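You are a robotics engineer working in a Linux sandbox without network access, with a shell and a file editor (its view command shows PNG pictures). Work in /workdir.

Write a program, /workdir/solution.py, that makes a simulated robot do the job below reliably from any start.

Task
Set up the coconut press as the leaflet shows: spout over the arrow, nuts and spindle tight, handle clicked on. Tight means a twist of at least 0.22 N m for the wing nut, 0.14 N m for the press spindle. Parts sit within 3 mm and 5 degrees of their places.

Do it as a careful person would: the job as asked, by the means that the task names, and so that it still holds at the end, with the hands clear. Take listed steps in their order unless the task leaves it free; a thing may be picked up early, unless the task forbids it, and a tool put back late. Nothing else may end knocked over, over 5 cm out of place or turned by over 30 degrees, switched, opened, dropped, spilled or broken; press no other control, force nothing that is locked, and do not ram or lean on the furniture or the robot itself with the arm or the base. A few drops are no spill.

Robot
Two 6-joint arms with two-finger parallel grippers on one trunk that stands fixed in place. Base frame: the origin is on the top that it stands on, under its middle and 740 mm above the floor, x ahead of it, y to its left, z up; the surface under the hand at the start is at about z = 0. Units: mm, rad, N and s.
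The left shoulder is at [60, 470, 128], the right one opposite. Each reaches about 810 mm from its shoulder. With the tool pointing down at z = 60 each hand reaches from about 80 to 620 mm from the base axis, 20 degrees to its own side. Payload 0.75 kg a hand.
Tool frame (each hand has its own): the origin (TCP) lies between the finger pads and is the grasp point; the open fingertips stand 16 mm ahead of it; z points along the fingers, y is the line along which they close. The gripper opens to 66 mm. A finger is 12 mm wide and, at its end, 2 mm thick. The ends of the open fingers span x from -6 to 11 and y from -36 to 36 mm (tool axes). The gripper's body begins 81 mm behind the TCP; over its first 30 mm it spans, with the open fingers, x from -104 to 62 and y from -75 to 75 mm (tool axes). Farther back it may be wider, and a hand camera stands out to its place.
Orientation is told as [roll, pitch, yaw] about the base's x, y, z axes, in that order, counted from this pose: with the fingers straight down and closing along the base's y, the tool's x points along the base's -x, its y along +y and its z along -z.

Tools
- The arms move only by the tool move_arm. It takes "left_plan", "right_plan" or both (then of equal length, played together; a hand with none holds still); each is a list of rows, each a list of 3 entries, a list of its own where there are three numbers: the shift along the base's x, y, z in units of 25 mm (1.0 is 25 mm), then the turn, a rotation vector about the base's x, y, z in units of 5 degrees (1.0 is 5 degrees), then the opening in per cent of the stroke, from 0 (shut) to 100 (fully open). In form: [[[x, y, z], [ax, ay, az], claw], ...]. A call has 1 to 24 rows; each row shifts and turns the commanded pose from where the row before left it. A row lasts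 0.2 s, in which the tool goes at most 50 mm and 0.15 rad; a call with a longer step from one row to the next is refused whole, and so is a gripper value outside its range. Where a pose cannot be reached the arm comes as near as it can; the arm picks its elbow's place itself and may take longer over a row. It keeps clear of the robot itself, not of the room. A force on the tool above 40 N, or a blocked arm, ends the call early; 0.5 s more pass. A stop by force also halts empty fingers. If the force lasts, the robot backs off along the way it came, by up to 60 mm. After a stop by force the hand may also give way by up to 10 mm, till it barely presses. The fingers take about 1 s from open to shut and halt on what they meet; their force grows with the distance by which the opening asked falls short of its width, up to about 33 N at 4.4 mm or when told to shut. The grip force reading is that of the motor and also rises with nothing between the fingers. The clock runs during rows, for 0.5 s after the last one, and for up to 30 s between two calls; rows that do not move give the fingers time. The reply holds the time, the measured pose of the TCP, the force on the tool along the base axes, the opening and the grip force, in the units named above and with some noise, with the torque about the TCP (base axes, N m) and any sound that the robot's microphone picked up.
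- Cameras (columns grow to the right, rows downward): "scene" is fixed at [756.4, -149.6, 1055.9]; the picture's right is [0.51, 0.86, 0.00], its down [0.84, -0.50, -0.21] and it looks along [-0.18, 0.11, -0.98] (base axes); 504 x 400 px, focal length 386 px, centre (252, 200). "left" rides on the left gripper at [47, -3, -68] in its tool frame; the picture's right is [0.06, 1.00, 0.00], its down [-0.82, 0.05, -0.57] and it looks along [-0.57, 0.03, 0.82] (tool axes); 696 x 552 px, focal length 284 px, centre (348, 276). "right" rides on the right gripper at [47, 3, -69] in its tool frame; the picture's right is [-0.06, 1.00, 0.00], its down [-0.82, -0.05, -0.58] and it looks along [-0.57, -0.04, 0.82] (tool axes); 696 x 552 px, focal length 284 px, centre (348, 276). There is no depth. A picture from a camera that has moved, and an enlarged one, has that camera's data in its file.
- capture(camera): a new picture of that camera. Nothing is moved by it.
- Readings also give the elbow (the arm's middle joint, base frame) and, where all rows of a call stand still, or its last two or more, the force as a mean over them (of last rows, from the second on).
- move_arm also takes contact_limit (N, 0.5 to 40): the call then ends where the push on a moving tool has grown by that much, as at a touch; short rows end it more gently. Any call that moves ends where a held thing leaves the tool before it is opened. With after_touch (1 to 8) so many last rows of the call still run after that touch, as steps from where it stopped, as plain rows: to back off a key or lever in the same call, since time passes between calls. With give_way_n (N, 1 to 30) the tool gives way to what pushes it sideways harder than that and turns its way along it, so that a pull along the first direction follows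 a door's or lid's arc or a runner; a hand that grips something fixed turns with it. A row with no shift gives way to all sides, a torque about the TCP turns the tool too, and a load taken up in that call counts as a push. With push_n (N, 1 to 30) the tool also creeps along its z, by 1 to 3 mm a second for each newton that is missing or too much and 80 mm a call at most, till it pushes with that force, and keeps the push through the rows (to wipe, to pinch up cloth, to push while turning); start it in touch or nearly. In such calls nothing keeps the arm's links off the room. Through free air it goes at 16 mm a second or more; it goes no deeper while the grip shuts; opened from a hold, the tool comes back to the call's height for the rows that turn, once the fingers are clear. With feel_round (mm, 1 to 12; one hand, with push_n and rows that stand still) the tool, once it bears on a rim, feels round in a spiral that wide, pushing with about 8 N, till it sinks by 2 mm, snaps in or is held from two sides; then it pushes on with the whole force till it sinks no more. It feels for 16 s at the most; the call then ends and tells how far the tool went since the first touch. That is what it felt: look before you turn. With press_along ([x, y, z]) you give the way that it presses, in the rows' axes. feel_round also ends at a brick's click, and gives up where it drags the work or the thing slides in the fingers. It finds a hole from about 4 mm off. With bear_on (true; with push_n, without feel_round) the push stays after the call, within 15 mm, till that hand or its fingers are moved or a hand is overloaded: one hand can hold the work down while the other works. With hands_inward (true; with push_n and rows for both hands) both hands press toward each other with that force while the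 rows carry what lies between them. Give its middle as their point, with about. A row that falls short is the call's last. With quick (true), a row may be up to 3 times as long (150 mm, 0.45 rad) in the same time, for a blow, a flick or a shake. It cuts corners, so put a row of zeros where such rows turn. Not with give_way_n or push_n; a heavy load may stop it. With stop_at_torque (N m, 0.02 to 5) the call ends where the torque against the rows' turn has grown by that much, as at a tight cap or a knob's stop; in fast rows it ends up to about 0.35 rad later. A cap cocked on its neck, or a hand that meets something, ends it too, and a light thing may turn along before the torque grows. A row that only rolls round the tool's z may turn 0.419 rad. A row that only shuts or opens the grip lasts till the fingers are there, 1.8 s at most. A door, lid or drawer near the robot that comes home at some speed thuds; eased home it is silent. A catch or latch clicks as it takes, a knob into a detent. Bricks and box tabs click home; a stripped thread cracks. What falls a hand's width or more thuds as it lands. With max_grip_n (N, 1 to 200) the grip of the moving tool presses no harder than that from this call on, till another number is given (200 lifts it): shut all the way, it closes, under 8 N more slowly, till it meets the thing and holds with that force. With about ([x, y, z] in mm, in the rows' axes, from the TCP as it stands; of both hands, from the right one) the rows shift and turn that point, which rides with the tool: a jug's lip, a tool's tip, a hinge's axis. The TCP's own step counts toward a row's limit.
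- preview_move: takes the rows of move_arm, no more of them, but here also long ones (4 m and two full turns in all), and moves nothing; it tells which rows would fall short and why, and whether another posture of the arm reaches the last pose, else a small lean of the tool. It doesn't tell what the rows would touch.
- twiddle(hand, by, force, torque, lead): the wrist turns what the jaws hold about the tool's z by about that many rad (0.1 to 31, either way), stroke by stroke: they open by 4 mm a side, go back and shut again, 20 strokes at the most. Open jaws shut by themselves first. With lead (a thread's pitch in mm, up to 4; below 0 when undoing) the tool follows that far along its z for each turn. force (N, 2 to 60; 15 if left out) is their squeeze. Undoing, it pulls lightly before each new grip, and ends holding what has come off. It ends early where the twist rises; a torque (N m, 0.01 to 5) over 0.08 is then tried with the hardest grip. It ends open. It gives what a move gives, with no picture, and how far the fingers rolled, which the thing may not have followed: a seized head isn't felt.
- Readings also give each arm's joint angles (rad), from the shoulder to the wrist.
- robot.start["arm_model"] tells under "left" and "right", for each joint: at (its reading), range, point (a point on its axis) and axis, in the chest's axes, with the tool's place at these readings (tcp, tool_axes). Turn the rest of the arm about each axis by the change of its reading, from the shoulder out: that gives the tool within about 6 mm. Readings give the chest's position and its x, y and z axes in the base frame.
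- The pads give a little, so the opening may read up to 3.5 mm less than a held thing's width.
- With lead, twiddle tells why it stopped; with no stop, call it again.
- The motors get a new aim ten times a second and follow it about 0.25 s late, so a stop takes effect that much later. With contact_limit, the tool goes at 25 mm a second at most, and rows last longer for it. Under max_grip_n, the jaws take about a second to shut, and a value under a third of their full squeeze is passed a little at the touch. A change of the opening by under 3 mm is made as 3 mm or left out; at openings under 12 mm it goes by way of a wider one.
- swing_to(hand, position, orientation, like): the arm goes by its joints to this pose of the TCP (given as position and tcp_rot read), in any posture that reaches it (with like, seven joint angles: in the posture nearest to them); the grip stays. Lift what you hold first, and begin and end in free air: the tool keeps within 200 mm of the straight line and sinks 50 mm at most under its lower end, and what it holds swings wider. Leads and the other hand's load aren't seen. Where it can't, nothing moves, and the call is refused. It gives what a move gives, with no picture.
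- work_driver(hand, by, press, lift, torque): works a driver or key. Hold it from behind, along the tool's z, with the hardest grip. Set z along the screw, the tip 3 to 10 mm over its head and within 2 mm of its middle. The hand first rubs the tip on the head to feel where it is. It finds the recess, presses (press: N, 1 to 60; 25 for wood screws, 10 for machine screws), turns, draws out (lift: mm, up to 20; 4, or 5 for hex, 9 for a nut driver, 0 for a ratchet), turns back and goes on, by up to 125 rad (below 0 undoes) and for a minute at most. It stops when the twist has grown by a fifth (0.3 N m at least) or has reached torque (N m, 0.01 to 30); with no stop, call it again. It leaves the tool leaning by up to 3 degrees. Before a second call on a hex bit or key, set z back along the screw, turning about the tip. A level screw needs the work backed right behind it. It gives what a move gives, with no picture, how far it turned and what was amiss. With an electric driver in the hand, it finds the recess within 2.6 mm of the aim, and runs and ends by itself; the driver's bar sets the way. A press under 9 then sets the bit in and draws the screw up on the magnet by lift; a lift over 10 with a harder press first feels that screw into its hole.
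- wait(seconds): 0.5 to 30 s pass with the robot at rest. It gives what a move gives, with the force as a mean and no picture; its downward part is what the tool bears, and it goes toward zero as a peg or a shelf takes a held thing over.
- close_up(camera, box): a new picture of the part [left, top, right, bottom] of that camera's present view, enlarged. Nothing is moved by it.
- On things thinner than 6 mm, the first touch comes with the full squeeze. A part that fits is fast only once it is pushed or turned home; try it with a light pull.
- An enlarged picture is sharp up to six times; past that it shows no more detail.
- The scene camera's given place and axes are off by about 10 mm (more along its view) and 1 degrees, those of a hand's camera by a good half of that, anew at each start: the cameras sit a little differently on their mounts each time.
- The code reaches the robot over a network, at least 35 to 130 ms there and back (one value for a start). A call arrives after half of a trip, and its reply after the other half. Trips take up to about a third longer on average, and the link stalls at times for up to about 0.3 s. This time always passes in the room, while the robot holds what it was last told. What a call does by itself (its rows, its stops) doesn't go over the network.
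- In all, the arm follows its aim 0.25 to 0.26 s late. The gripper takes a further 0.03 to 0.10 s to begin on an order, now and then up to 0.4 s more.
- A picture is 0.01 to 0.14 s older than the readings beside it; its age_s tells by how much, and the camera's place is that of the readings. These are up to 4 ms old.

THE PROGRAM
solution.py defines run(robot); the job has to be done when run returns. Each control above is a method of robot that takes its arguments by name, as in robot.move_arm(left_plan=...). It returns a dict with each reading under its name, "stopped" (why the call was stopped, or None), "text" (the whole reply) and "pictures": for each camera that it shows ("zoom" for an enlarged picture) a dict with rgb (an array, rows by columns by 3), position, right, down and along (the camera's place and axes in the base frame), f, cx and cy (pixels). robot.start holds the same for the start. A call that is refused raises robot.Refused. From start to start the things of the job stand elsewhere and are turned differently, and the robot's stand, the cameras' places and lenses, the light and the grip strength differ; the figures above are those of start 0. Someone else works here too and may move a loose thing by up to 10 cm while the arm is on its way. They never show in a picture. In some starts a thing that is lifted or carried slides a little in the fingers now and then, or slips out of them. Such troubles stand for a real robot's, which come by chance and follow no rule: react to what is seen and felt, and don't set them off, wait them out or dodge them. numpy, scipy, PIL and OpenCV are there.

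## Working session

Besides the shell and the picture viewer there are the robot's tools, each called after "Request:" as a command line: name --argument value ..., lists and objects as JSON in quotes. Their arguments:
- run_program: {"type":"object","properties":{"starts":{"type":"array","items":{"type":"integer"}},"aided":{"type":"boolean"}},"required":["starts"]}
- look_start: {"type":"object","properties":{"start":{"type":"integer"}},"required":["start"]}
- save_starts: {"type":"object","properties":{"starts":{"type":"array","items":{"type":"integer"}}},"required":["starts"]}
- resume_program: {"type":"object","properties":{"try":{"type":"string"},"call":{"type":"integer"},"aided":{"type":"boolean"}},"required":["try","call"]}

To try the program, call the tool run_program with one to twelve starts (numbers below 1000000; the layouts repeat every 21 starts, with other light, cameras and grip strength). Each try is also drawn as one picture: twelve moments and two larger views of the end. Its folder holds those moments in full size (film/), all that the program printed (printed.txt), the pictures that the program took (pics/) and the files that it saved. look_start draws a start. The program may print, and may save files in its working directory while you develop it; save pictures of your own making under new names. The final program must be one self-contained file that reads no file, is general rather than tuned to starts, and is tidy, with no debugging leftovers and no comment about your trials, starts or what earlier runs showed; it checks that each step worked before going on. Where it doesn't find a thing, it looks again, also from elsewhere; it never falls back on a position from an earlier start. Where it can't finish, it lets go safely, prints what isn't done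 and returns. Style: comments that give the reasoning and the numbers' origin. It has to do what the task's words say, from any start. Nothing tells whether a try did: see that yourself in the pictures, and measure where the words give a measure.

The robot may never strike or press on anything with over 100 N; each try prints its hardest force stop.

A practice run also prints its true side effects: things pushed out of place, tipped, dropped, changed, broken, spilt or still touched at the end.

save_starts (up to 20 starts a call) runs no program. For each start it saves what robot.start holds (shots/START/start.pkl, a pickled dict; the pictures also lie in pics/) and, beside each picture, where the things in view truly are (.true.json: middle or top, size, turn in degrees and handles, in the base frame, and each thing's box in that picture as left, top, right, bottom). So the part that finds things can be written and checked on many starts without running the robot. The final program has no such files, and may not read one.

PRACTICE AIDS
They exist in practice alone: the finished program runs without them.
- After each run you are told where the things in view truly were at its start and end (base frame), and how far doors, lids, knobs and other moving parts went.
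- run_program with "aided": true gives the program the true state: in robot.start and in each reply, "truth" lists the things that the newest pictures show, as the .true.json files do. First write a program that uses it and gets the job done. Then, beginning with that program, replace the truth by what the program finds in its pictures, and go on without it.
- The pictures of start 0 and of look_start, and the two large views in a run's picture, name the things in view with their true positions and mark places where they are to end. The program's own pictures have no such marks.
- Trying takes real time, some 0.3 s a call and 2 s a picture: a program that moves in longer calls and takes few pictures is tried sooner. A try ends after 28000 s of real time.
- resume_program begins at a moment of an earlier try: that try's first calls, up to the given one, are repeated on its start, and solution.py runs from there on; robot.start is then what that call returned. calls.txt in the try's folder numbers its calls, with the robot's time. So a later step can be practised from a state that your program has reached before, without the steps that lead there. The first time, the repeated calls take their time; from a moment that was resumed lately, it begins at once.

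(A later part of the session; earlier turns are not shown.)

```bash
cd /workdir && cat src/i_press.py
```

```text
# ---------------------------------------------------------------- the press

# The pitches were counted in close-ups. A wing nut looks the same after half a turn, the
# spindle's square after a quarter, so each stroke ends as the last one began.
NUT_THREAD = Thread(1.25, .22, np.pi, 17, (17, 60 * DEG, 24))  # the fingers' edges push the wings, like a fork
SPINDLE_THREAD = Thread(3., .14, np.pi / 2, 64, (86, 0, 0))  # the pads clamp the square


class Job(Handler):
    def workplace(self):
        """Where both hands reach the press: as near to the leaflet as it goes.

        Midway between the shoulders neither hand stands upright over the spindle; 25 mm to one
        side one nearly does. The left side is better, since the rack is there.
        """
        leaflet = self.leaflet.pose()
        others = [thing for thing in self.things if thing.found and thing not in (self.base, self.leaflet)]
        places = []
        for y in range(-40, 60, 5):
            T = leaflet @ shift((y - leaflet[1, 3]) / leaflet[1, 0], -80)
            T = shift(*T[:2, 3]) @ spin(2, yaw_of(self.base.pose()) + wrap(yaw_of(T) - yaw_of(self.base.pose()), np.pi))
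            room = min(apart(self.base.shape, T, thing.shape, thing.pose()) for thing in others)
            places.append((min(abs(T[1, 3] - 25), abs(T[1, 3] + 25) + 20) + 10 * max(10 - room, 0), T))
        return min(places, key=lambda place: place[0])[1]

    def post_grasp(self, arm, goal):
        """A grasp low on the arm's post, in the base's frame, that works from here to the goal.

        A post that is dragged along the pads creeps, at worst out of the tips, so a pad should push it.
        """
        x = POST_X * np.sign(self.base.pose()[1, 0] * arm.links.shoulder[1])
        here, there = Room(self, arm), Room(self, arm, {self.base: goal})
        grasps = [((z - 45) / 30 + abs(lean - 45) / 40, shift(x, 0, z) @ pointing(yaw * DEG, lean * DEG) @ shift(-3))
                  for z in (45, 55, 65, 75, 85) for lean in (20, 30, 40, 50, 60) for yaw in range(0, 360, 15)]
        drag, choices = -unit((inv(self.base.pose()) @ goal)[:2, 3]), []
        for cost, G in grasps:
            outward = unit(G[:2, 2]) @ drag
            choices.append((cost + 2 * abs(outward) + 3 * max(outward, 0) + there.strain([goal @ G]),
                            [self.base.pose() @ G @ shift(z=z) for z in (0, -30, -60)], G))
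        choices = [c for c in choices if c[0] < np.inf and there.clearance(arm.angles(goal @ c[2]), 40) > 7]
        best = here.best(choices, 40)
        if not best:
            raise Trouble(f'the {arm.side} hand cannot get at its post')
        return best[1]

    def together(self, aims):
        """Plays one aim for each arm at the same time."""
        n = max(len(arm.dense([aim], 12.)) for arm, aim in zip(self.arms, aims))
        reply = self.robot.move_arm(**{arm.side + '_plan': arm.rows(np.linspace(arm.aim, aim, n + 1)[1:])
                                       for arm, aim in zip(self.arms, aims)})
        for arm in self.arms:
            arm.take_reply(reply)
        if reply['stopped']:
            raise Trouble(f"the arms were {reply['stopped']}")

    def slide_base(self, goal):
        """Each hand pulls at its post, the harder the farther it is behind."""
        start = self.base.pose()
        grasps = [inv(start) @ arm.pose() for arm in self.arms]
        n = 1 + int(norm((goal - start)[:3, 3]) / 15)
        pulls = [5 * unit((goal - start)[:3, 3]) for _ in self.arms]  # it slides at about 15 N in all
        for k in range(1, n + 4):
            wanted = [between(start, goal, min(k / n, 1)) @ G for G in grasps]
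            self.together([arm.lead([arm.angles(T)])[0] + arm.give(pull)
                           for arm, T, pull in zip(self.arms, wanted, pulls)])
            behind = np.array([(T - arm.pose())[:3, 3] * (1, 1, 0) for arm, T in zip(self.arms, wanted)])
            # The posts keep their distance, so an error in it must not make the arms fight.
            across = unit((wanted[0] - wanted[1])[:3, 3] * (1, 1, 0))
            behind -= np.outer((behind - behind.mean(0)) @ across, across)
            if k >= n and max(norm(behind, axis=1)) < 4:
                break
            for pull, way in zip(pulls, behind):
                pull += np.clip(.15 * way, -2, 2)
        self.together([arm.links.q + arm.sag for arm in self.arms])
        left, right = (apply(arm.pose() @ inv(G), (G[0, 3], 0, 0)) for arm, G in zip(self.arms, grasps))
        across = (left - right) * np.sign(grasps[0][0, 3])
        self.base.put(None, shift(*(left + right)[:2] / 2) @ spin(2, np.arctan2(across[1], across[0])),
                      spread(.05, 3., 5., .1))

    def fetch_base(self):
        """Slides the base to where the hands can work on it from above."""
        base = self.base
        if not base.found:
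            self.find(base)
        goal = self.workplace()
        if norm((goal - base.pose())[:3, 3]) < 12:
            return
        grasps = [self.post_grasp(arm, goal) for arm in self.arms]
        try:
            for arm, G in zip(self.arms, grasps):
                arm.grip(40)
                self.travel(arm, base.pose() @ G @ shift(z=-60))
            for arm, G in zip(self.arms, grasps):
                if not self.look(arm, base):
                    raise Trouble('the base is not where it was')
                arm.line(base.pose() @ G)
                arm.settle(base.pose() @ G, within=(2., 2., 1.5, 3.))
            for arm in self.arms:
                arm.grip(0)
                if abs(arm.gap - 14) > 3:
                    raise Trouble(f'the {arm.side} hand missed its post')
            self.slide_base(goal)
            for arm in self.arms:
                arm.grip(40)
                arm.line(arm.pose() @ shift(z=-60))
            if not any([self.look(arm, base) for arm in self.arms]):
                raise Trouble('the base is not where it was pulled to')
        except Trouble:
            base.found = False
            raise
        self.park(*self.arms)

    def upright(self, arm, thing, z, pad, stroke=0., turn=0., slack=.2):
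        """The most upright tool pose with its point pad at the height z of the thing's axis.

        The fingers close at turn from the thing's x, and the wrist is rolled back for a stroke.
        Less slack saves lean, but the straighter elbow makes the hand's height unsteady.
        """
        point = apply(thing.pose(), (0, 0, z))
        away = spin(2, np.arctan2(*(point - arm.links.shoulder)[1::-1]))
        for lean in np.arange(0, 30) * DEG:
            poses = [shift(*point) @ away @ spin(1, -lean) @ inv(away) @ S
                     @ pointing(yaw_of(thing.pose()) + np.pi / 2 + turn) @ inv(shift(*pad))
                     for S in twins(thing.period)]
            T = min(poses, key=lambda T: (arm.angles(T)[5] + stroke / 2 + .3) % (2 * np.pi))
            if arm.slack(arm.angles(T)) > slack:
                return T
        raise Trouble(f'the {arm.side} hand cannot get over the {thing.name}')

    def see_seated(self, camera, thing, doubt=spread(1., 4., .5, 1.)):
        """Sees how the thing stands against its seat; doubt: how it may have moved since the last look."""
        thing.loosen(doubt)
        picture = self.shoot(camera, thing.skin(), 25)
        self.observe_turn(camera, picture, thing)
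        if not self.observe(camera, picture, thing, moved=spread(4., 15., 3., 3.)):
            thing.found = False
            raise Trouble(f'the {thing.name} is not where it was put')
        self.observe_turn(camera, picture, thing)
        for mark in thing.seat.marks:
            self.observe(camera, picture, mark, least=.5)

    def centre(self, bundle):
        """The bundle bounces aside as it lands; shut fingertips on its top drag it back to the middle."""
        seat = bundle.seat
        top = shift(*apply(seat.pose(), (0, 0, BUNDLE_HIGH)))
        poses = [(abs(lean - 20) / 40, top @ pointing(yaw * DEG, lean * DEG) @ shift(-11, 0, -17.5))
                 for yaw in range(0, 360, 15) for lean in (10, 20, 30)]
        for arm in sorted(self.arms, key=lambda arm: norm((arm.pose() - top)[:3, 3])):
            best = Room(self, arm, {bundle: None}, alone=True).best([(c, lifted(T, 0, 45), T) for c, T in poses], 0)
            if best:
                break
        else:
            raise Trouble('neither hand gets into the basket')
        self.park(self.other(arm))
        self.travel(arm, shift(z=45) @ best[1])
        for attempt in range(8):
            arm.grip(OPEN)
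            # Only its top shows, which tells little of its tilt and height; a flat foot settles these.
            bundle.put(seat.parent, seat.place, spread(.1, 1., 3., .3))
            if not self.look(arm, bundle, *seat.marks, margin=25, least=.3):
                bundle.found = False
                raise Trouble('the bundle does not lie in the basket')
            way = ((seat.pose() + self.basket.pose()) / 2 - bundle.pose())[:3, 3] * (1, 1, 0)
            if norm(way) < .8 + .12 * attempt or attempt == 7:
                return
            arm.grip(0)
            # Dragged by its middle it would tip, so the fingers come down 11 mm behind that.
            arm.drag(shift(*-way - 11 * unit(way)) @ best[1], way)
            arm.line(shift(z=45) @ arm.pose(), 8., free=False)

    def tighten(self, arm, thing, thread):
        """Turns on in small steps till the twist is there. False if it isn't within a third of a turn.

        The reading holds the wrist's friction, which wanders by up to 0.07 N m; hence 0.12 are
        added. A weak grip may be forced open before that; the bare twist then has to do.
        """
        z, turn, gap = thread.lock
        T = self.upright(arm, thing, z, (3, 0, 8), 2., turn)
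        arm.line(T, 8.)
        arm.settle(T, within=(1.5, 3., 1., 1.2))
        arm.grip(gap)
        gaps, twists = [arm.gap], []
        while arm.gap > SHUT and len(twists) < 40:
            arm.roll(.05)
            gaps.append(arm.gap)
            twists.append(arm.twist - np.median(arm.drags))
            if max(twists) > thread.tight + (.03 if arm.gap > min(gaps) + 1.5 else .12):
                arm.relax()
                return True
        return False

    def stroke(self, arm, thing, torque):
        """Grips the thing, turns it on and lets go. False if the twist grew by torque on the way."""
        seat, thread, width = thing.seat, thing.seat.thread, HOLDS[thing.name].width
        arm.grip(width - 8)
        if abs(arm.gap - width) > 4:
            thing.found = False
            raise Trouble(f'the fingers missed the {thing.name}')
        # Till the thread has taken, a light push keeps the thing on it.
        push = {'push_n': 3} if seat.miss(thing)[3] > seat.release - 1 else {}
        start = arm.links.q[5]
        free = arm.roll(thread.stroke / 2 - arm.aim[5], .25, stop_at_torque=torque, **push)
        if free and not push:
            arm.drags.append(arm.twist)
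        turned = arm.links.q[5] - start
        thing.move(spin(2, -turned) @ shift(z=-thread.pitch * turned / (2 * np.pi)))
        if push:
            self.see_seated(arm.camera, thing, spread(2., 4., 1.5, 1.5))
            if not self.sits(thing):  # it would fall if it were let go
                thing.hand_to(arm.tool)
                arm.held, arm.width, arm.opening = thing, width, width + 9
                raise Trouble(f'the {thing.name} has come off its thread')
        arm.grip(width + 9, then=arm.rolled(-thread.stroke) if free else ())
        return free

    def screw(self, thing):
        """Runs the thing down, stroke by stroke, till it binds on its seat, and tightens it."""
        def ready():
            return self.upright(arm, thing, thread.grip, (0, 0, 8), thread.stroke, slack=.08)

        seat, thread, opening = thing.seat, thing.seat.thread, HOLDS[thing.name].width + 9
        arm = self.nearest(thing.pose()[:3, 3])
        self.park(self.other(arm))
        arm.grip(opening, max_grip_n=200)
        self.travel(arm, arm.raised(ready() @ shift(z=-30), 0))
        arm.anchor()
        bound = False
        for number in range(int(seat.release / thread.pitch * 2 * np.pi / thread.stroke) + 8):
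            if number % 4 == 0 or bound:
                self.see_seated(arm.camera, thing)
            low = seat.miss(thing)[3] < 2  # any higher, it is the fingers that bind
            if bound and low:
                tight = self.tighten(arm, thing, thread)
                arm.grip(opening)
                self.see_seated(arm.camera, thing)
                if tight:
                    return self.back_off(arm)
            if number == 0 or bound:
                arm.line(ready(), 8.)
            arm.settle(ready(), within=(1.5, 3., 1.2, 1.5))
            bound = not self.stroke(arm, thing, .6 * thread.tight if low else .18)
        raise Trouble(f'the {thing.name} does not come tight')

    def click(self, thing):
        """Presses the handle home with a fingertip either side of the square, till the snap is heard."""
        def fast():
            sounds = self.left.sounds, self.right.sounds
            return sum(s.count('snap') - s.count('pop') for s in sounds) > 0

        def ready():
            return self.upright(arm, thing, 20, (4, 0, 16))

        arm = self.nearest(thing.pose()[:3, 3])
        if not fast():
            self.park(self.other(arm))
            arm.grip(18)
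            self.travel(arm, arm.raised(ready() @ shift(z=-21), 0))
            self.see_seated(arm.camera, thing)
            arm.line(ready(), 8.)
            arm.settle(ready(), within=(2., 3., 1., 1.5))
            for force in (20, 25, 30):  # push fits take up to 25 N
                if not fast():
                    arm.press(force, 24)
            self.back_off(arm)
        if not fast():
            raise Trouble('the handle did not click')

    def sits(self, thing):
        """Whether the thing is in its seat, with a margin on the task's 3 mm and 5 degrees.

        What is screwed or clicked on only has to stand on its thread or square. The bundle shows
        poorly in the basket's shade; the plate's height tells later that it lies flat.
        """
        seat = thing.seat
        tilt, yaw, offset, height = seat.miss(thing)
        if thing is self.bundle:
            return tilt < 15 and offset < 7 and height < 10
        if thing is self.handle:
            return tilt < 8 and abs(yaw) < 4 and offset < 3 and -4 < height < seat.release + 2.5
        if seat.thread:
            return tilt < 3.5 and offset < 2.2 and -4 < height < seat.release + 2.5
        return tilt < 3 and abs(yaw) < 3.5 and offset < 2.4 and abs(height) < 2.2

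    def seated(self, thing):
        """Like sits; but a thing that is there and seems not to sit first gets a look from the best side."""
        place = thing.pose()[:3, 3]
        if thing.at_seat(place) and not self.sits(thing):
            arm = self.nearest(place)
            self.park(self.other(arm))
            if self.watch(arm, thing, thing.seat.marks):
                self.see_seated(arm.camera, thing)
        return self.sits(thing)

    def mount(self, thing):
        if not thing.found:
            self.find(thing)
        if not self.seated(thing):
            arm = self.bring(thing)
            if thing is not self.bundle:
                self.see_seated(arm.camera, thing, spread(0, 0, 0, 0))
            if not self.seated(thing):
                raise Trouble(f'the {thing.name} does not sit right')
        thing.hand_to(thing.seat.parent)
        if thing is self.bundle:
            self.centre(thing)
        elif thing.seat.thread:
            self.screw(thing)
        elif thing is self.handle:
            self.click(thing)

    def check(self):
        """Takes the hands clear and sees that the spout and the handle, which a knock could shift, are in place."""
        for thing in (self.pan, self.handle):
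            self.park(*self.arms)
            self.scene.loosen(spread(.1, .1, 2., 2.))  # the base may have crept since that camera saw it
            self.see_seated(self.scene, thing, spread(.5, 1., .5, .5))
            if not self.seated(thing):
                raise Trouble(f'the {thing.name} has left its place')
        self.park(*self.arms)

    def seats(self, arrow):
        """Each part with its seat, as the leaflet shows it; the sizes are those of the shapes."""
        base, pan, basket, beam, spindle = self.base, self.pan, self.basket, self.beam, self.spindle
        floor = BASE_TOP + PAN_FLOOR
        studs = [shift(side * POST_X * np.sign(base.pose()[1, 0]), 0, SHOULDER_Z + BEAM_HIGH) for side in (-1, 1)]
        return [
            (pan, Seat([base], shift(z=BASE_TOP) @ spin(2, arrow), 2 * np.pi, 4.8, 150, (1., 1., .6))),
            (basket, Seat([base, pan], shift(z=floor), 0, 5.5, 148, (1., 10., .6))),
            (self.bundle, Seat([base, basket, pan], shift(z=floor), 0, 70, 148, (2., 10., .8), 37, 'drop')),
            (self.plate, Seat([base, basket, pan], shift(z=floor + BUNDLE_HIGH), 0, 15, 95, (1., 10., .5))),
            (beam, Seat([base], shift(z=SHOULDER_Z), np.pi, 27, 42, (.7, .3, .5), way='feel')),
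            # A nut sinks 1.2 mm onto the stud's tip before its thread takes.
            *[(nut, Seat([base, beam], stud, 0, 9, 24, (1., 10., .7), 7.8, thread=NUT_THREAD))
              for nut, stud in zip(self.nuts, studs)],
            (spindle, Seat([beam, base], shift(z=-18.5), 0, 42.5, 52, (1., 10., .7), 11.5, thread=SPINDLE_THREAD)),
            # The handle's catch bears it 2 mm over the collar.
            (self.handle, Seat([spindle, beam], shift(z=74), np.pi / 2, 14, 26, (1., 1.5, .7), 2))]

    def persist(self, step, *arguments):
        """Does a step, and after a mishap tries again."""
        for attempt in range(5):
            try:
                if attempt:
                    self.recover()
                return step(*arguments)
            except (Trouble, self.robot.Refused) as trouble:
                print(f'Mishap: {trouble}.')
                last = trouble
        raise Trouble(last)

    def prepare(self):
        """Finds all things, calibrates the arms, fetches the base and gives each part its seat."""
        self.persist(self.survey)
        for arm in self.arms:
            self.persist(self.calibrate, arm)
        for thing in self.things:
            if not thing.found:
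                self.persist(self.find, thing)
        self.persist(self.fetch_base)
        for thing, seat in self.seats(self.persist(self.arrow_turn)):
            thing.seat = seat

    def give_up(self):
        try:
            self.persist(self.recover)
        except Trouble:
            print('The hands could not be taken clear.')
            for arm in self.arms:
                arm.grip(OPEN)


def run(robot):
    job = Job(robot)
    left = [job.pan, job.basket, job.bundle, job.plate, job.beam, *job.nuts, job.spindle, job.handle]
    try:
        job.prepare()
        while left:
            job.persist(job.mount, left[0])
            left.pop(0)
        job.persist(job.check)
        print('The press is set up.')
    except Trouble as trouble:
        print(f"Gave up: {trouble}. Not done: {', '.join([thing.name for thing in left] + ['the last check'])}.")
        job.give_up()
```

```bash
cd /workdir && ls runs/067_start87 | head -30; ls runs/067_start87/pics | head -50; cat dev/hook.py
```

```text
calls.txt
ck_0prep.pkl
ck_1pan.pkl
ck_2basket.pkl
ck_3bundle.pkl
ck_4plate.pkl
ck_5beam.pkl
ck_6nut.pkl
ck_7nut.pkl
ck_8spindle.pkl
ck_9handle.pkl
ck_fail.pkl
film
film.png
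jlog.pkl
o0015.jpg
o0021.jpg
o0025.jpg
o0033.jpg
o0037.jpg
o0041.jpg
o0053.jpg
o0056.jpg
o0077.jpg
o0078.jpg
o0085.jpg
o0090.jpg
o0097.jpg
o0106.jpg
o0112.jpg
000_left.json
000_left.png
000_right.json
000_right.png
000_scene.json
000_scene.png
006_zoom.json
006_zoom.png
007_zoom.json
007_zoom.png
008_zoom.json
008_zoom.png
009_zoom.json
009_zoom.png
010_zoom.json
010_zoom.png
011_zoom.json
011_zoom.png
012_zoom.json
012_zoom.png
017_left.json
017_left.png
025_left.json
025_left.png
031_left.json
031_left.png
042_right.json
042_right.png
047_right.json
047_right.png
053_right.json
053_right.png
068_zoom.json
068_zoom.png
071_zoom.json
071_zoom.png
095_zoom.json
095_zoom.png
096_zoom.json
096_zoom.png
105_zoom.json
105_zoom.png
111_zoom.json
111_zoom.png
118_zoom.json
118_zoom.png
128_zoom.json
128_zoom.png
135_zoom.json
135_zoom.png

# ======== development hooks
import pickle, os, time, base64, zlib, traceback
np.set_printoptions(precision=1,suppress=True,linewidth=200)
NAMES=dict(base='coconut press base',leaflet='coconut press leaflet',board='press parts board',rack='press parts rack',pan='drip pan',basket='pierced basket',plate='pressing plate',bundle='grated coconut bundle',beam='cross beam',handle='red press handle',spindle='press spindle'); NAMES['wing nut']='wing nut'
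OFF=dict(pan=(0,-14.5,13),leaflet=(0,96.5,133),base=(0,0,80),board=(0,0,5),rack=(0,0,14.5),basket=(0,0,35),plate=(0,0,18),bundle=(0,0,27.5),beam=(0,0,12),handle=(0,0,8),spindle=(0,0,44)); OFF['wing nut']=(0,0,11)
class Proxy:
    def __init__(s,r,n=0): s.r=r; s.n=n; s.start=r.start; s.Refused=r.Refused; s.truth=r.start.get('truth'); s.trace=open('trace.txt','w')
    def __getattr__(s,name):
        def call(**kw):
            o=getattr(s.r,name)(**kw); s.n+=1; s.kind=(name,len(kw.get('left_plan') or kw.get('right_plan') or ()),'push_n' in kw)
            if 'left_position' in o: s.last=o
            if o.get('truth'): s.truth=o['truth']
            if o.get('stopped'): print(f'   [{s.n}] STOPPED',o['stopped'][:170])
            if 'out of reach' in o.get('text',''): print(f'   [{s.n}] OUT OF REACH')
            t=o.get('text','')
            for line in t.split('\n'):
                if 'sound' in line.lower() or 'heard' in line.lower() or 'microphone' in line.lower(): print(f'   [{s.n}]',line[:160])
            if name=='move_arm':
                for h in('left','right'):
                    if h+'_plan' in kw: s.trace.write(f"{s.n} {h} rows {len(kw[h+'_plan'])} p {np.array(o[h+'_position'])} f {np.array(o[h+'_ft_force'])} tq {o[h+'_torque']} gap {o[h+'_finger_gap']} {o[h+'_finger_force']}\n")
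                s.trace.flush()
            return o
        return call
def terr(job,thing):
    l=[t for t in job.robot.truth or [] if t['name']==NAMES[thing.name]]
    if not l: return ''
    c=apply(thing.pose(),OFF[thing.name]); t=min(l,key=lambda t:norm(c-t['centre']))
    return f" err {c-t['centre']} yaw {wrap(yaw_of(thing.pose())-t['yaw']*DEG,thing.period)/DEG if thing.period else 0:.1f} tilt {tilt_of(thing.pose())/DEG:.1f}/{t['tilt']}"
def dump(job,name):
    M=job.known.members; ix=lambda m:None if m is None else [k for k,x in enumerate(M) if x is m][0]
    D=dict(n=job.robot.n,start=job.start0,cov=job.known.covariance,members=[dict(parent=ix(m.parent),**{k:v for k,v in vars(m).items() if k not in('known','parent','shape','wide','slot','seat')}) for m in M],
           arms=[dict(held=ix(a.held),**{k:v for k,v in vars(a).items() if k in('claw','width','opening','sag','aim','gap','force','twist','sounds','drags')}) for a in job.arms],extra={k:v for k,v in vars(job).items() if isinstance(v,(int,float,str,np.ndarray))})
    pickle.dump(D,open(f'ck_{name}.pkl','wb')); print(f"== {name} done at call {job.robot.n}, sim {job.robot.last['time']:.0f}s real {time.time()-T0:.0f}s",flush=True)
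def load(robot,D):
    class R: start=D['start']
    job=Job(R); job.start0=D['start']; job.robot=Proxy(robot,globals().get('AT') or D['n']); M=job.known.members; job.known.covariance=D['cov']
    for m,d in zip(M,D['members']):
        vars(m).update(d); m.parent=None if d['parent'] is None else M[d['parent']]
    for a,d in zip(job.arms,D['arms']):
        vars(a).update(d); a.held=None if d['held'] is None else M[d['held']]; a.robot=job.robot
    vars(job).update(D['extra'])
    if hasattr(job,'arrow'):
        for t,s in job.seats(job.arrow): t.seat=s
    return job
_shoot=Bench.shoot
def shoot(self,camera,*a,**k):
    p=_shoot(self,camera,*a,**k); p.n=self.robot.n; p.im=p.rgb[:,:,::-1].copy()
    if KEEP:
        M=self.known.members
        pickle.dump(dict(rgb=cv2.imencode('.png',p.rgb)[1],f=p.f,centre=p.centre,read=p.read,cam=camera.name,campose=camera.pose(),things=[(t.name,t.found,t.pose(),self.known.doubt(t,camera)) for t in self.things],arms=[(x.pose(),x.gap,x.links.q) for x in self.arms],truth=self.robot.truth),open(f'p{p.n:04d}.pkl','wb'))
    return p
Bench.shoot=shoot
def _dots(im,uv,col):
    for u in uv: cv2.circle(im,(int(round(u[0]*16)),int(round(u[1]*16))),14,col,-1,cv2.LINE_AA,4)
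_find=Matcher.find
def find(self,*a,**k):
    global LAST; LAST=_find(self,*a,**k); return LAST
Matcher.find=find
_observe=Bench.observe
def observe(self,camera,picture,thing,*a,**k):
    ex=inv(camera.pose())@thing.pose(); m=self.matcher(camera,picture,thing)
    ok=_observe(self,camera,picture,thing,*a,**k); x=numbers(inv(ex)@LAST[1]); uv=m.visible(LAST[1],7)[1]
    if not(ok and LAST[0]>.55 and norm(x[3:])<1.5 and not VERBOSE): print(f'   [{picture.n}] {camera.name} sees {thing.name} {LAST[0]:.2f} n{len(uv)} {"" if ok else "NO "}moved {x[:3]/DEG} {x[3:]}'+terr(self,thing))
    _dots(picture.im,uv,(0,255,0) if ok else (0,0,255)); cv2.imwrite(f'o{picture.n:04d}.jpg',picture.im); return ok
Bench.observe=observe
_search=Bench.search
def search(self,thing,*a,**k):
    ok=_search(self,thing,*a,**k)
    if not ok or VERBOSE: print('   search',thing.name,ok,thing.pose()[:3,3],terr(self,thing) if ok else '')
    return ok
Bench.search=search
def wrap_method(cls,name,before=None,after=None):
    f=getattr(cls,name)
    def g(self,*a,**k):
        if before: before(self,*a,**k)
        r=f(self,*a,**k)
        if after: after(self,r,*a,**k)
        return r
    setattr(cls,name,g)
SEAT=None
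def fm(seat,t): return 'tilt %.1f yaw %.1f off %.1f h %.1f'%seat.miss(t)+f' xy {(inv(seat.pose())@t.pose())[:2,3]}'
def tmiss(j,t):
    l=[x for x in j.robot.truth or [] if x['name']==NAMES[t.name]]; b=[x for x in j.robot.truth or [] if x['name']==NAMES['base']]
    if not l or not b: return ''
    x=min(l,key=lambda x:norm(t.pose()[:3,3]-x['centre'])); return f" TRUE rel {np.subtract(x['centre'],b[0]['centre'])+(0,0,80)} yaw {x['yaw']-b[0]['yaw']} tilt {x['tilt']}"
def _lower(j,arm,seat):
    global SEAT; SEAT=seat
    if not seat.marks: print('   to free place',seat.pose()[:3,3])
wrap_method(Handler,'lower',_lower)
def _take(j,t,arm,G,*k):
    global SEAT; SEAT=None; print(f'[{j.robot.n}] take {t.name} {arm.side} lean {np.arctan2(-G[2,0],-G[2,2])/DEG:.0f}/{np.arcsin(G[2,1])/DEG:.0f} at {t.pose()[:3,3]}')
wrap_method(Handler,'approach',_take)
wrap_method(Handler,'take',None,lambda j,r,t,arm,*k:print('   gap',arm.gap,j.robot.last[arm.side+'_finger_force']))
wrap_method(Handler,'see_held',None,lambda j,r,arm,eye,*a,**k:SEAT and print(f'   [{j.robot.n}] {eye.side[0]} {fm(SEAT,arm.held)} f {j.robot.last[arm.side+"_ft_force"]}'))
wrap_method(Job,'see_seated',None,lambda j,r,cam,t,*d:print(f'   [{j.robot.n}] SEATED {t.name} {fm(t.seat,t)}{tmiss(j,t)}'))
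wrap_method(Job,'tighten',lambda j,arm,t,th:print(f'   [{j.robot.n}] tighten drag {np.median(arm.drags):.2f}:',end=''),lambda j,r,arm,*a:print(f' -> {r} lean {180-tilt_of(arm.pose())/DEG:.0f}'))
wrap_method(Arm,'roll',None,lambda a,r,angle,*x,**k:print(f' {a.twist:.2f}/{a.gap}',end='') if angle==.05 else (not r or VERBOSE) and print(f'   stroke {r} q5 {a.links.q[5]:.2f} twist {a.twist:.2f} gap {a.gap}'))
wrap_method(Arm,'press',None,lambda a,r,F,*x,**k:print(f'   [{a.robot.n}] pressed {F} {k}'))
wrap_method(Looker,'find',lambda j,t:print(f'[{j.robot.n}] find {t.name}'),lambda j,r,t:print('   found',t.pose()[:3,3],terr(j,t)))
wrap_method(Handler,'recover',lambda j:print(f'[{j.robot.n}] recover'))
wrap_method(Job,'fetch_base',lambda j:print(f'[{j.robot.n}] fetch_base'),lambda j,r:print('   base at',j.base.pose()[:3,3],terr(j,j.base)))
_arrow=Looker.arrow_turn
def arrow_turn(j): j.arrow=float(_arrow(j)); return j.arrow
Looker.arrow_turn=arrow_turn
wrap_method(Arm,'drag',lambda a,T,way:print(f'   drag {way[:2]}'+tmiss(JOB,JOB.bundle)))
wrap_method(Job,'centre',None,lambda j,r,t:print('   centred',fm(t.seat,t),tmiss(j,t)))
def standard(job,upto=99):
    if CK:
        for a in job.arms:
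            if not a.held: a.anchor()
    if not hasattr(job,'arrow'):
        job.prepare(); job.done=0; print('arrow',job.arrow); dump(job,'0prep')
    for k,(thing,seat) in enumerate(job.seats(job.arrow)):
        if k<job.done or k>=upto: continue
        job.persist(job.mount,thing); job.done=k+1; dump(job,f"{k+1}{thing.name.split()[-1]}")
    if upto>=9: job.persist(job.check); print('ALL DONE')
script=standard
KEEP=True; VERBOSE=False; CK=None; T0=time.time()
def run(robot):
    if CK: job=load(robot,pickle.loads(zlib.decompress(base64.b64decode(CK))))
    else:
        job=Job(Proxy(robot)); job.start0={k:v for k,v in robot.start.items() if k!='truth'}
        job.start0['pictures']={c:{**p,'rgb':np.zeros_like(p['rgb'])} for c,p in robot.start['pictures'].items()}
    global JOB; JOB=job
    try: script(job)
    except Exception:
        traceback.print_exc(file=__import__('sys').stdout); dump(job,'fail')
    print(' '*4000)
JLOG=[]
_tr=Arm.take_reply
def take_reply(a,reply):
    _tr(a,reply)
    if hasattr(a,'aim') and hasattr(a.robot,'n'):
        JLOG.append(dict(n=a.robot.n,side=a.side,kind=a.robot.kind,aim=a.aim.copy(),q=a.links.q.copy(),sag=a.sag.copy(),f=reply[a.side+'_ft_force'],t=reply[a.side+'_torque'],held=a.held and a.held.name,gap=a.gap,stopped=a.stopped,time=reply['time']))
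        if len(JLOG)%10==0: pickle.dump(JLOG,open('jlog.pkl','wb'))
Arm.take_reply=take_reply
```

```bash
cd /workdir && cat mont.py | head -20; python - <<'E'
import cv2,numpy as np
d='runs/067_start87/'
ims=[cv2.imread(d+f) for f in ('pics/006_zoom.png','o0090.jpg','o0122.jpg','o0154.jpg')]
ims=[cv2.resize(i,(696,552)) for i in ims]
cv2.imwrite('tmp/m.png',np.vstack([np.hstack(ims[:2]),np.hstack(ims[2:])]))
E
sed -n '/def pan_shape/,/^def basket/p' src/b_shapes.py; sed -n 1,110p src/b_shapes.py
```

```text
import sys,cv2,numpy as np
# usage: mont.py out cols scale files...
out,cols,sc=sys.argv[1],int(sys.argv[2]),float(sys.argv[3])
ims=[]
for f in sys.argv[4:]:
    im=cv2.imread(f); im=cv2.resize(im,None,fx=sc,fy=sc,interpolation=cv2.INTER_CUBIC if sc>1 else cv2.INTER_AREA)
    cv2.putText(im,f.split('/')[-1][:-4],(3,14),0,0.45,(0,255,255),1); ims.append(im)
H=max(i.shape[0] for i in ims);W=max(i.shape[1] for i in ims)
rows=(len(ims)+cols-1)//cols
M=np.zeros((H*rows,W*cols,3),np.uint8)
for k,im in enumerate(ims): M[k//cols*H:k//cols*H+im.shape[0],k%cols*W:k%cols*W+im.shape[1]]=im
cv2.imwrite(out,M)
def pan_shape():
    """The spout points along -y, as does the arrow on the base."""
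    s = Shape()
    s.cylinder(52, 0, 26, bore=49.35)
    s.tube(52, 0, PAN_FLOOR)
    s.rod((0, -52, 12.2), (0, -81, 12.2), 5.4)
    s.box((-3.6, -81, 8.6), (3.6, -52, 15.8))
    for a in np.arange(30, 360, 60) * DEG:
        s.cylinder(2.46, 4, 9, x=39.7 * np.cos(a), y=39.7 * np.sin(a), top=False)
    return s


def basket_shape():
# ---------------------------------------------------------------- shapes

class Shape:
    """The edges that a thing shows and the solids that it is made of, in its own frame."""

    def __init__(self):
        self.rings, self.lines, self.rods, self.tubes, self.hulls = [], [], [], [], []
        self.skin = np.zeros((0, 3))

    def bounds(self):
        return self.skin.min(0), self.skin.max(0)

    def radius(self):
        return norm(self.skin[:, :2], axis=1).max()

    def ring(self, r, z, x=0., y=0., fillet=0.):
        self.rings.append((x, y, z, r, fillet))

    def path(self, *points):
        points = np.array(points, float)
        self.lines += zip(points, points[1:])

    def rectangle(self, x, y, z):
        self.path((x, y, z), (-x, y, z), (-x, -y, z), (x, -y, z), (x, y, z))

    def rod(self, a, b, r, outward=None):
        """A round bar, or with outward only that quarter of it which rounds off an edge."""
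        self.rods.append((np.array(a, float), np.array(b, float), r, outward))

    def tube(self, r, z0, z1, bore=0., x=0., y=0.):
        self.tubes.append((x, y, r, bore, z0, z1))
        a = np.linspace(0, 2 * np.pi, max(6, int(r)), endpoint=False)
        for radius in np.arange(r, bore, -10.):
            for z in np.linspace(z0, z1, 2 + int((z1 - z0) / 8)) if radius == r else [z1]:
                self.skin = np.vstack([self.skin, np.c_[x + radius * np.cos(a), y + radius * np.sin(a), 0 * a + z]])

    def hull(self, corners):
        self.hulls.append(np.unique(ConvexHull(corners).equations.round(6), axis=0))
        self.skin = np.vstack([self.skin, corners])

    def box(self, lo, hi, place=np.eye(4)):
        axes = [np.linspace(a, b, 2 + int((b - a) / 12)) for a, b in zip(lo, hi)]
        grid = np.stack(np.meshgrid(*axes), -1).reshape(-1, 3)
        outer = ((grid == lo) | (grid == hi))[:, :2].any(1) | (grid[:, 2] == hi[2])
        self.hull(apply(place, grid[outer]))

    def cylinder(self, r, z0, z1, bore=0., x=0., y=0., foot=True, top=True):
        self.tube(r, z0, z1, bore, x, y)
        self.rod((x, y, z0), (x, y, z1), r)
        if top:
            self.ring(r, z1, x, y)
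        if foot:
            self.ring(r, z0, x, y)
        if bore:
            self.ring(bore, z1, x, y)

    def block(self, lo, hi, fillet=0.):
        """A box without its lower edges, which shadows mimic too well."""
        (x0, y0, z0), (x1, y1, z1) = np.add(lo, (fillet, fillet, 0)), np.subtract(hi, fillet)
        xs, ys = ((x0, -1), (x1, 1)), ((y0, -1), (y1, 1))
        edges = [((x0, y, z1), (x1, y, z1), (0, v, 1)) for y, v in ys]
        edges += [((x, y0, z1), (x, y1, z1), (u, 0, 1)) for x, u in xs]
        edges += [((x, y, z0), (x, y, z1), (u, v, 0)) for x, u in xs for y, v in ys]
        for a, b, outward in edges:
            if fillet:
                self.rod(a, b, fillet, unit(outward))
            else:
                self.path(a, b)
        self.box(np.add(lo, .3 * fillet), np.subtract(hi, .3 * fillet))

    def outline(self, eye, step):
        """Points on the edges as seen from eye, about step apart, and their tangents."""
        points, tangents = [], []

        def straight(a, b):
            n = max(1, round(norm(b - a) / step))
            points.append(a + np.outer((np.arange(n) + .5) / n, b - a))
            tangents.append(np.tile(unit(b - a), (n, 1)))

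        for x, y, z, r, fillet in self.rings:
            a = np.linspace(0, 2 * np.pi, max(6, round(2 * np.pi * r / step)), endpoint=False)
            out, tangent = np.c_[np.cos(a), np.sin(a), 0 * a], np.c_[-np.sin(a), np.cos(a), 0 * a]
            p = out * (r - fillet) + (x, y, z - fillet)
            if fillet:
                side = unit(np.cross(tangent, eye - p))
                p = p + fillet * side * np.sign((side * (out + UP)).sum(1))[:, None]
            points.append(p)
            tangents.append(tangent)
        for a, b in self.lines:
            straight(a, b)
        for a, b, r, outward in self.rods:
            axis = unit(b - a)
            off = eye - a - axis * ((eye - a) @ axis)
            c = min(r / max(norm(off), 1e-6), 1.)
            across = np.sqrt(1 - c * c) * np.cross(axis, unit(off))
            for side in (c * unit(off) + across, c * unit(off) - across):
                if outward is None or side @ outward > .5:
                    straight(a + r * side, b + r * side)
        return np.vstack(points), np.vstack(tangents)

    def hides(self, P, eye, skin=.12):
        """Which of the points P lie behind one of the solids, each shrunk by skin."""
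        d = eye - P
        d = np.where(np.abs(d) < 1e-9, 1e-9, d)
        hidden = np.zeros(len(P), bool)
        for planes in self.hulls:
            rate = d @ planes[:, :3].T + 1e-12
            t = -(P @ planes[:, :3].T + planes[:, 3] + skin) / rate
```

View /workdir/tmp/m.png

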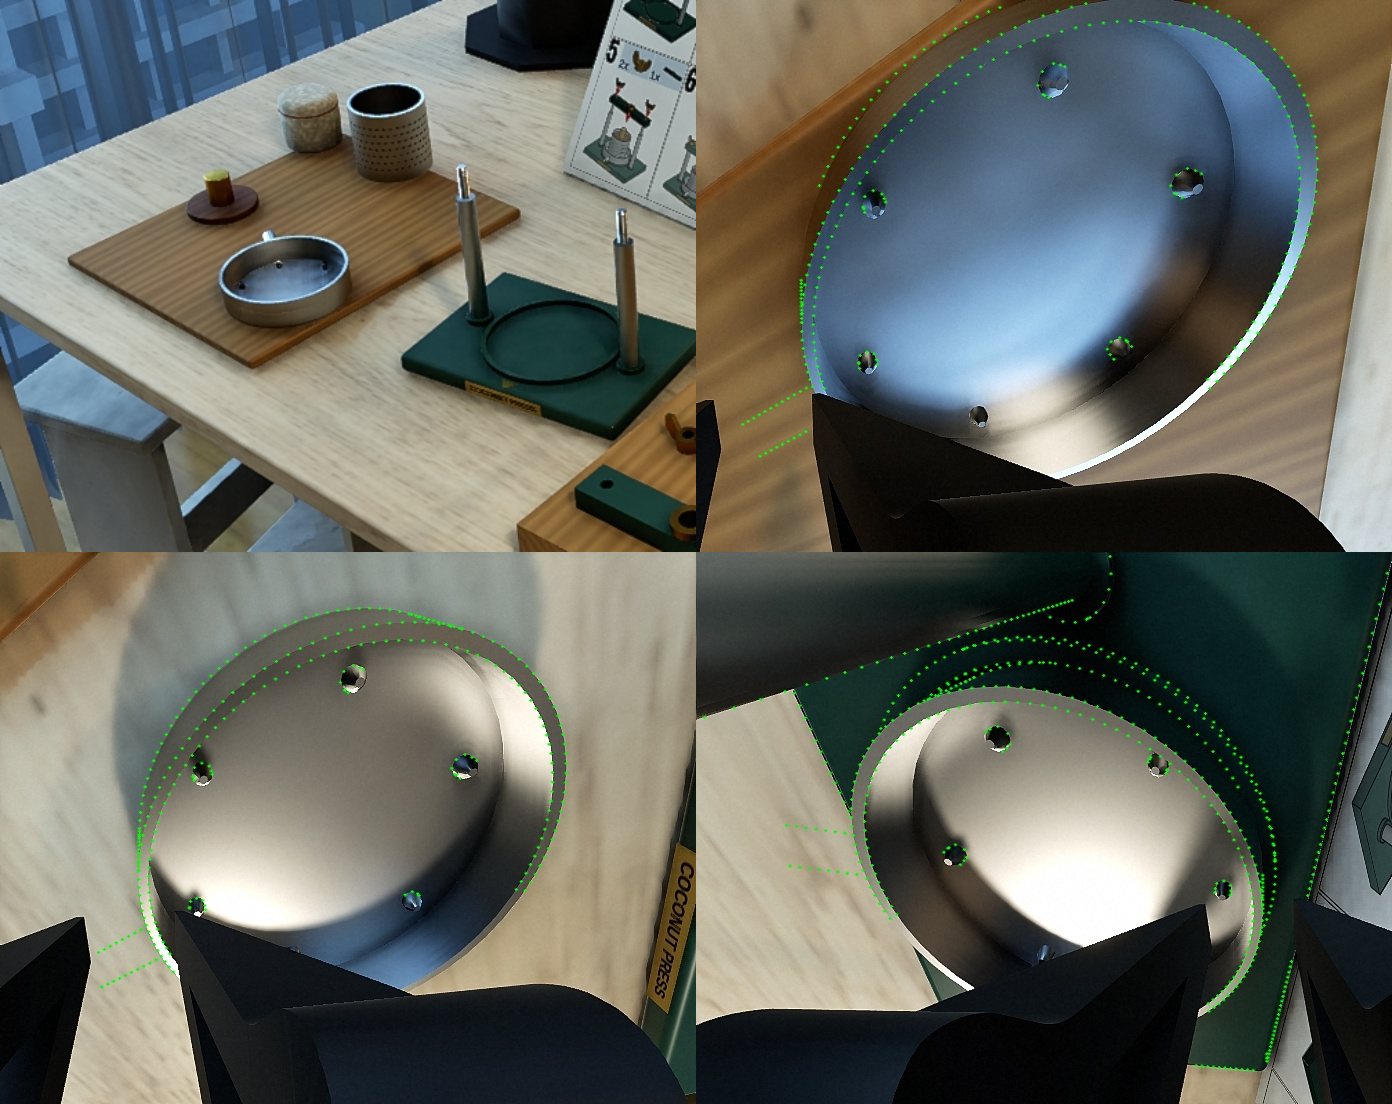

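```bash
cd /workdir
df -h . | tail -1; for r in 042 043 060 062 066 067; do for d in runs/${r}_*; do echo -n "$d:$(ls $d/p0*.pkl 2>/dev/null| wc -l) "; done; echo; done; cat dev/off.py dev/ck.py; ls shots | wc -l; ls dev
```

```text
/dev/vda        252G   14G   68G  18% /
runs/042_start10:134 runs/042_start12:118 runs/042_start19:123 runs/042_start24:117 
runs/043_start22:121 runs/043_start25:136 runs/043_start27:133 runs/043_start28:115 runs/043_start29:115 runs/043_start30:125 runs/043_start32:138 runs/043_start34:132 
runs/060_start35:119 runs/060_start36:118 runs/060_start37:126 runs/060_start38:123 runs/060_start39:119 runs/060_start40:122 runs/060_start42:116 runs/060_start43:117 
runs/062_start48:85 runs/062_start49:118 runs/062_start50:112 runs/062_start51:120 runs/062_start52:129 runs/062_start53:127 runs/062_start54:112 runs/062_start55:131 
runs/066_start56:126 runs/066_start57:126 runs/066_start58:122 runs/066_start59:119 runs/066_start60:141 runs/066_start61:123 runs/066_start63:116 runs/066_start64:117 runs/066_start65:121 runs/066_start66:117 runs/066_start67:114 runs/066_start68:122 
runs/067_start69:131 runs/067_start70:125 runs/067_start71:120 runs/067_start73:128 runs/067_start78:126 runs/067_start87:129 
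import sys,pickle,glob,json,time; sys.path.insert(0,"/workdir")
from solution import *
np.set_printoptions(precision=1,suppress=True,linewidth=200)
SH=dict(base=base_shape(),leaflet=leaflet_shape(),board=slab_shape(10),rack=slab_shape(29),pan=pan_shape(),basket=basket_shape(),plate=plate_shape(),bundle=bundle_shape(),beam=beam_shape(),handle=handle_shape(),spindle=spindle_shape()); SH['wing nut']=nut_shape()
def load(run,n):
    D=pickle.load(open(f'/workdir/runs/{run}/p{n:04d}.pkl','rb')); R=D['read']
    D['pic']=Picture(dict(rgb=cv2.imdecode(D['rgb'],1),f=D['f'],cx=D['centre'][0]+.5,cy=D['centre'][1]+.5,right=R[:3,0],down=R[:3,1],along=R[:3,2],position=R[:3,3]))
    D['th']={t[0]:t[2] for t in D['things']}; D['tr']={t['name']:np.array(t['centre']) for t in D['truth'] or []}
    return D
def matcher(D,name,shape=None):
    view=inv(D['campose']); sc=[(SH[t[0]],view@t[2],0.) for t in D['things'] if t[1] and t[0]!=name]
    if D['cam']!='scene':
        T,gap,q=D['arms'][D['cam']=='right']; sc.append((finger_shape(round(gap,1)),view@T,-.7))
    return Matcher(D['pic'],shape or SH[name],sc)
def draw(D,m,T,f):
    im=D['pic'].rgb[:,:,::-1].copy()
    for u in m.visible(T,7)[1]: cv2.circle(im,(int(round(u[0]*16)),int(round(u[1]*16))),14,(0,255,0),-1,cv2.LINE_AA,4)
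    cv2.imwrite(f,im)
class R: pass
import sys,pickle; sys.path.insert(0,'/workdir')
import os; os.chdir('/workdir/tmp')
from solution import *
import solution
class Dummy:
    Refused=Exception
def job_at(path):
    D=pickle.load(open('/workdir/'+path,'rb')); d=Dummy(); d.start=D['start']; return solution.load(d,D)
20
bench.py
bench_make.py
cal1.pkl
cal1.py
cal2.py
ck.py
collect.py
ed.py
fing.pkl
fing.py
g1.py
g2.py
g3.py
geo.py
hook.py
jl.py
lib0.py
m1.py
m2.py
m3.py
m4.py
m5.py
off.py
p1.py
p2.py
p3.py
parts.py
plot.py
r0.py
r1.py
r10.py
r11.py
r12.py
r13.py
r14.py
r15.py
r16.py
r17.py
r18.py
r19.py
r2.py
r20.py
r21.py
r3.py
r4.py
r5.py
r6.py
r7.py
r8.py
r9.py
s1.py
s2.py
s3.py
s4.py
s5.py
t1.py
t2.py
t3.py
t4.py
t5.py
t6.py
t_turn.py
t_turn2.py
tw.py
vis.py
```

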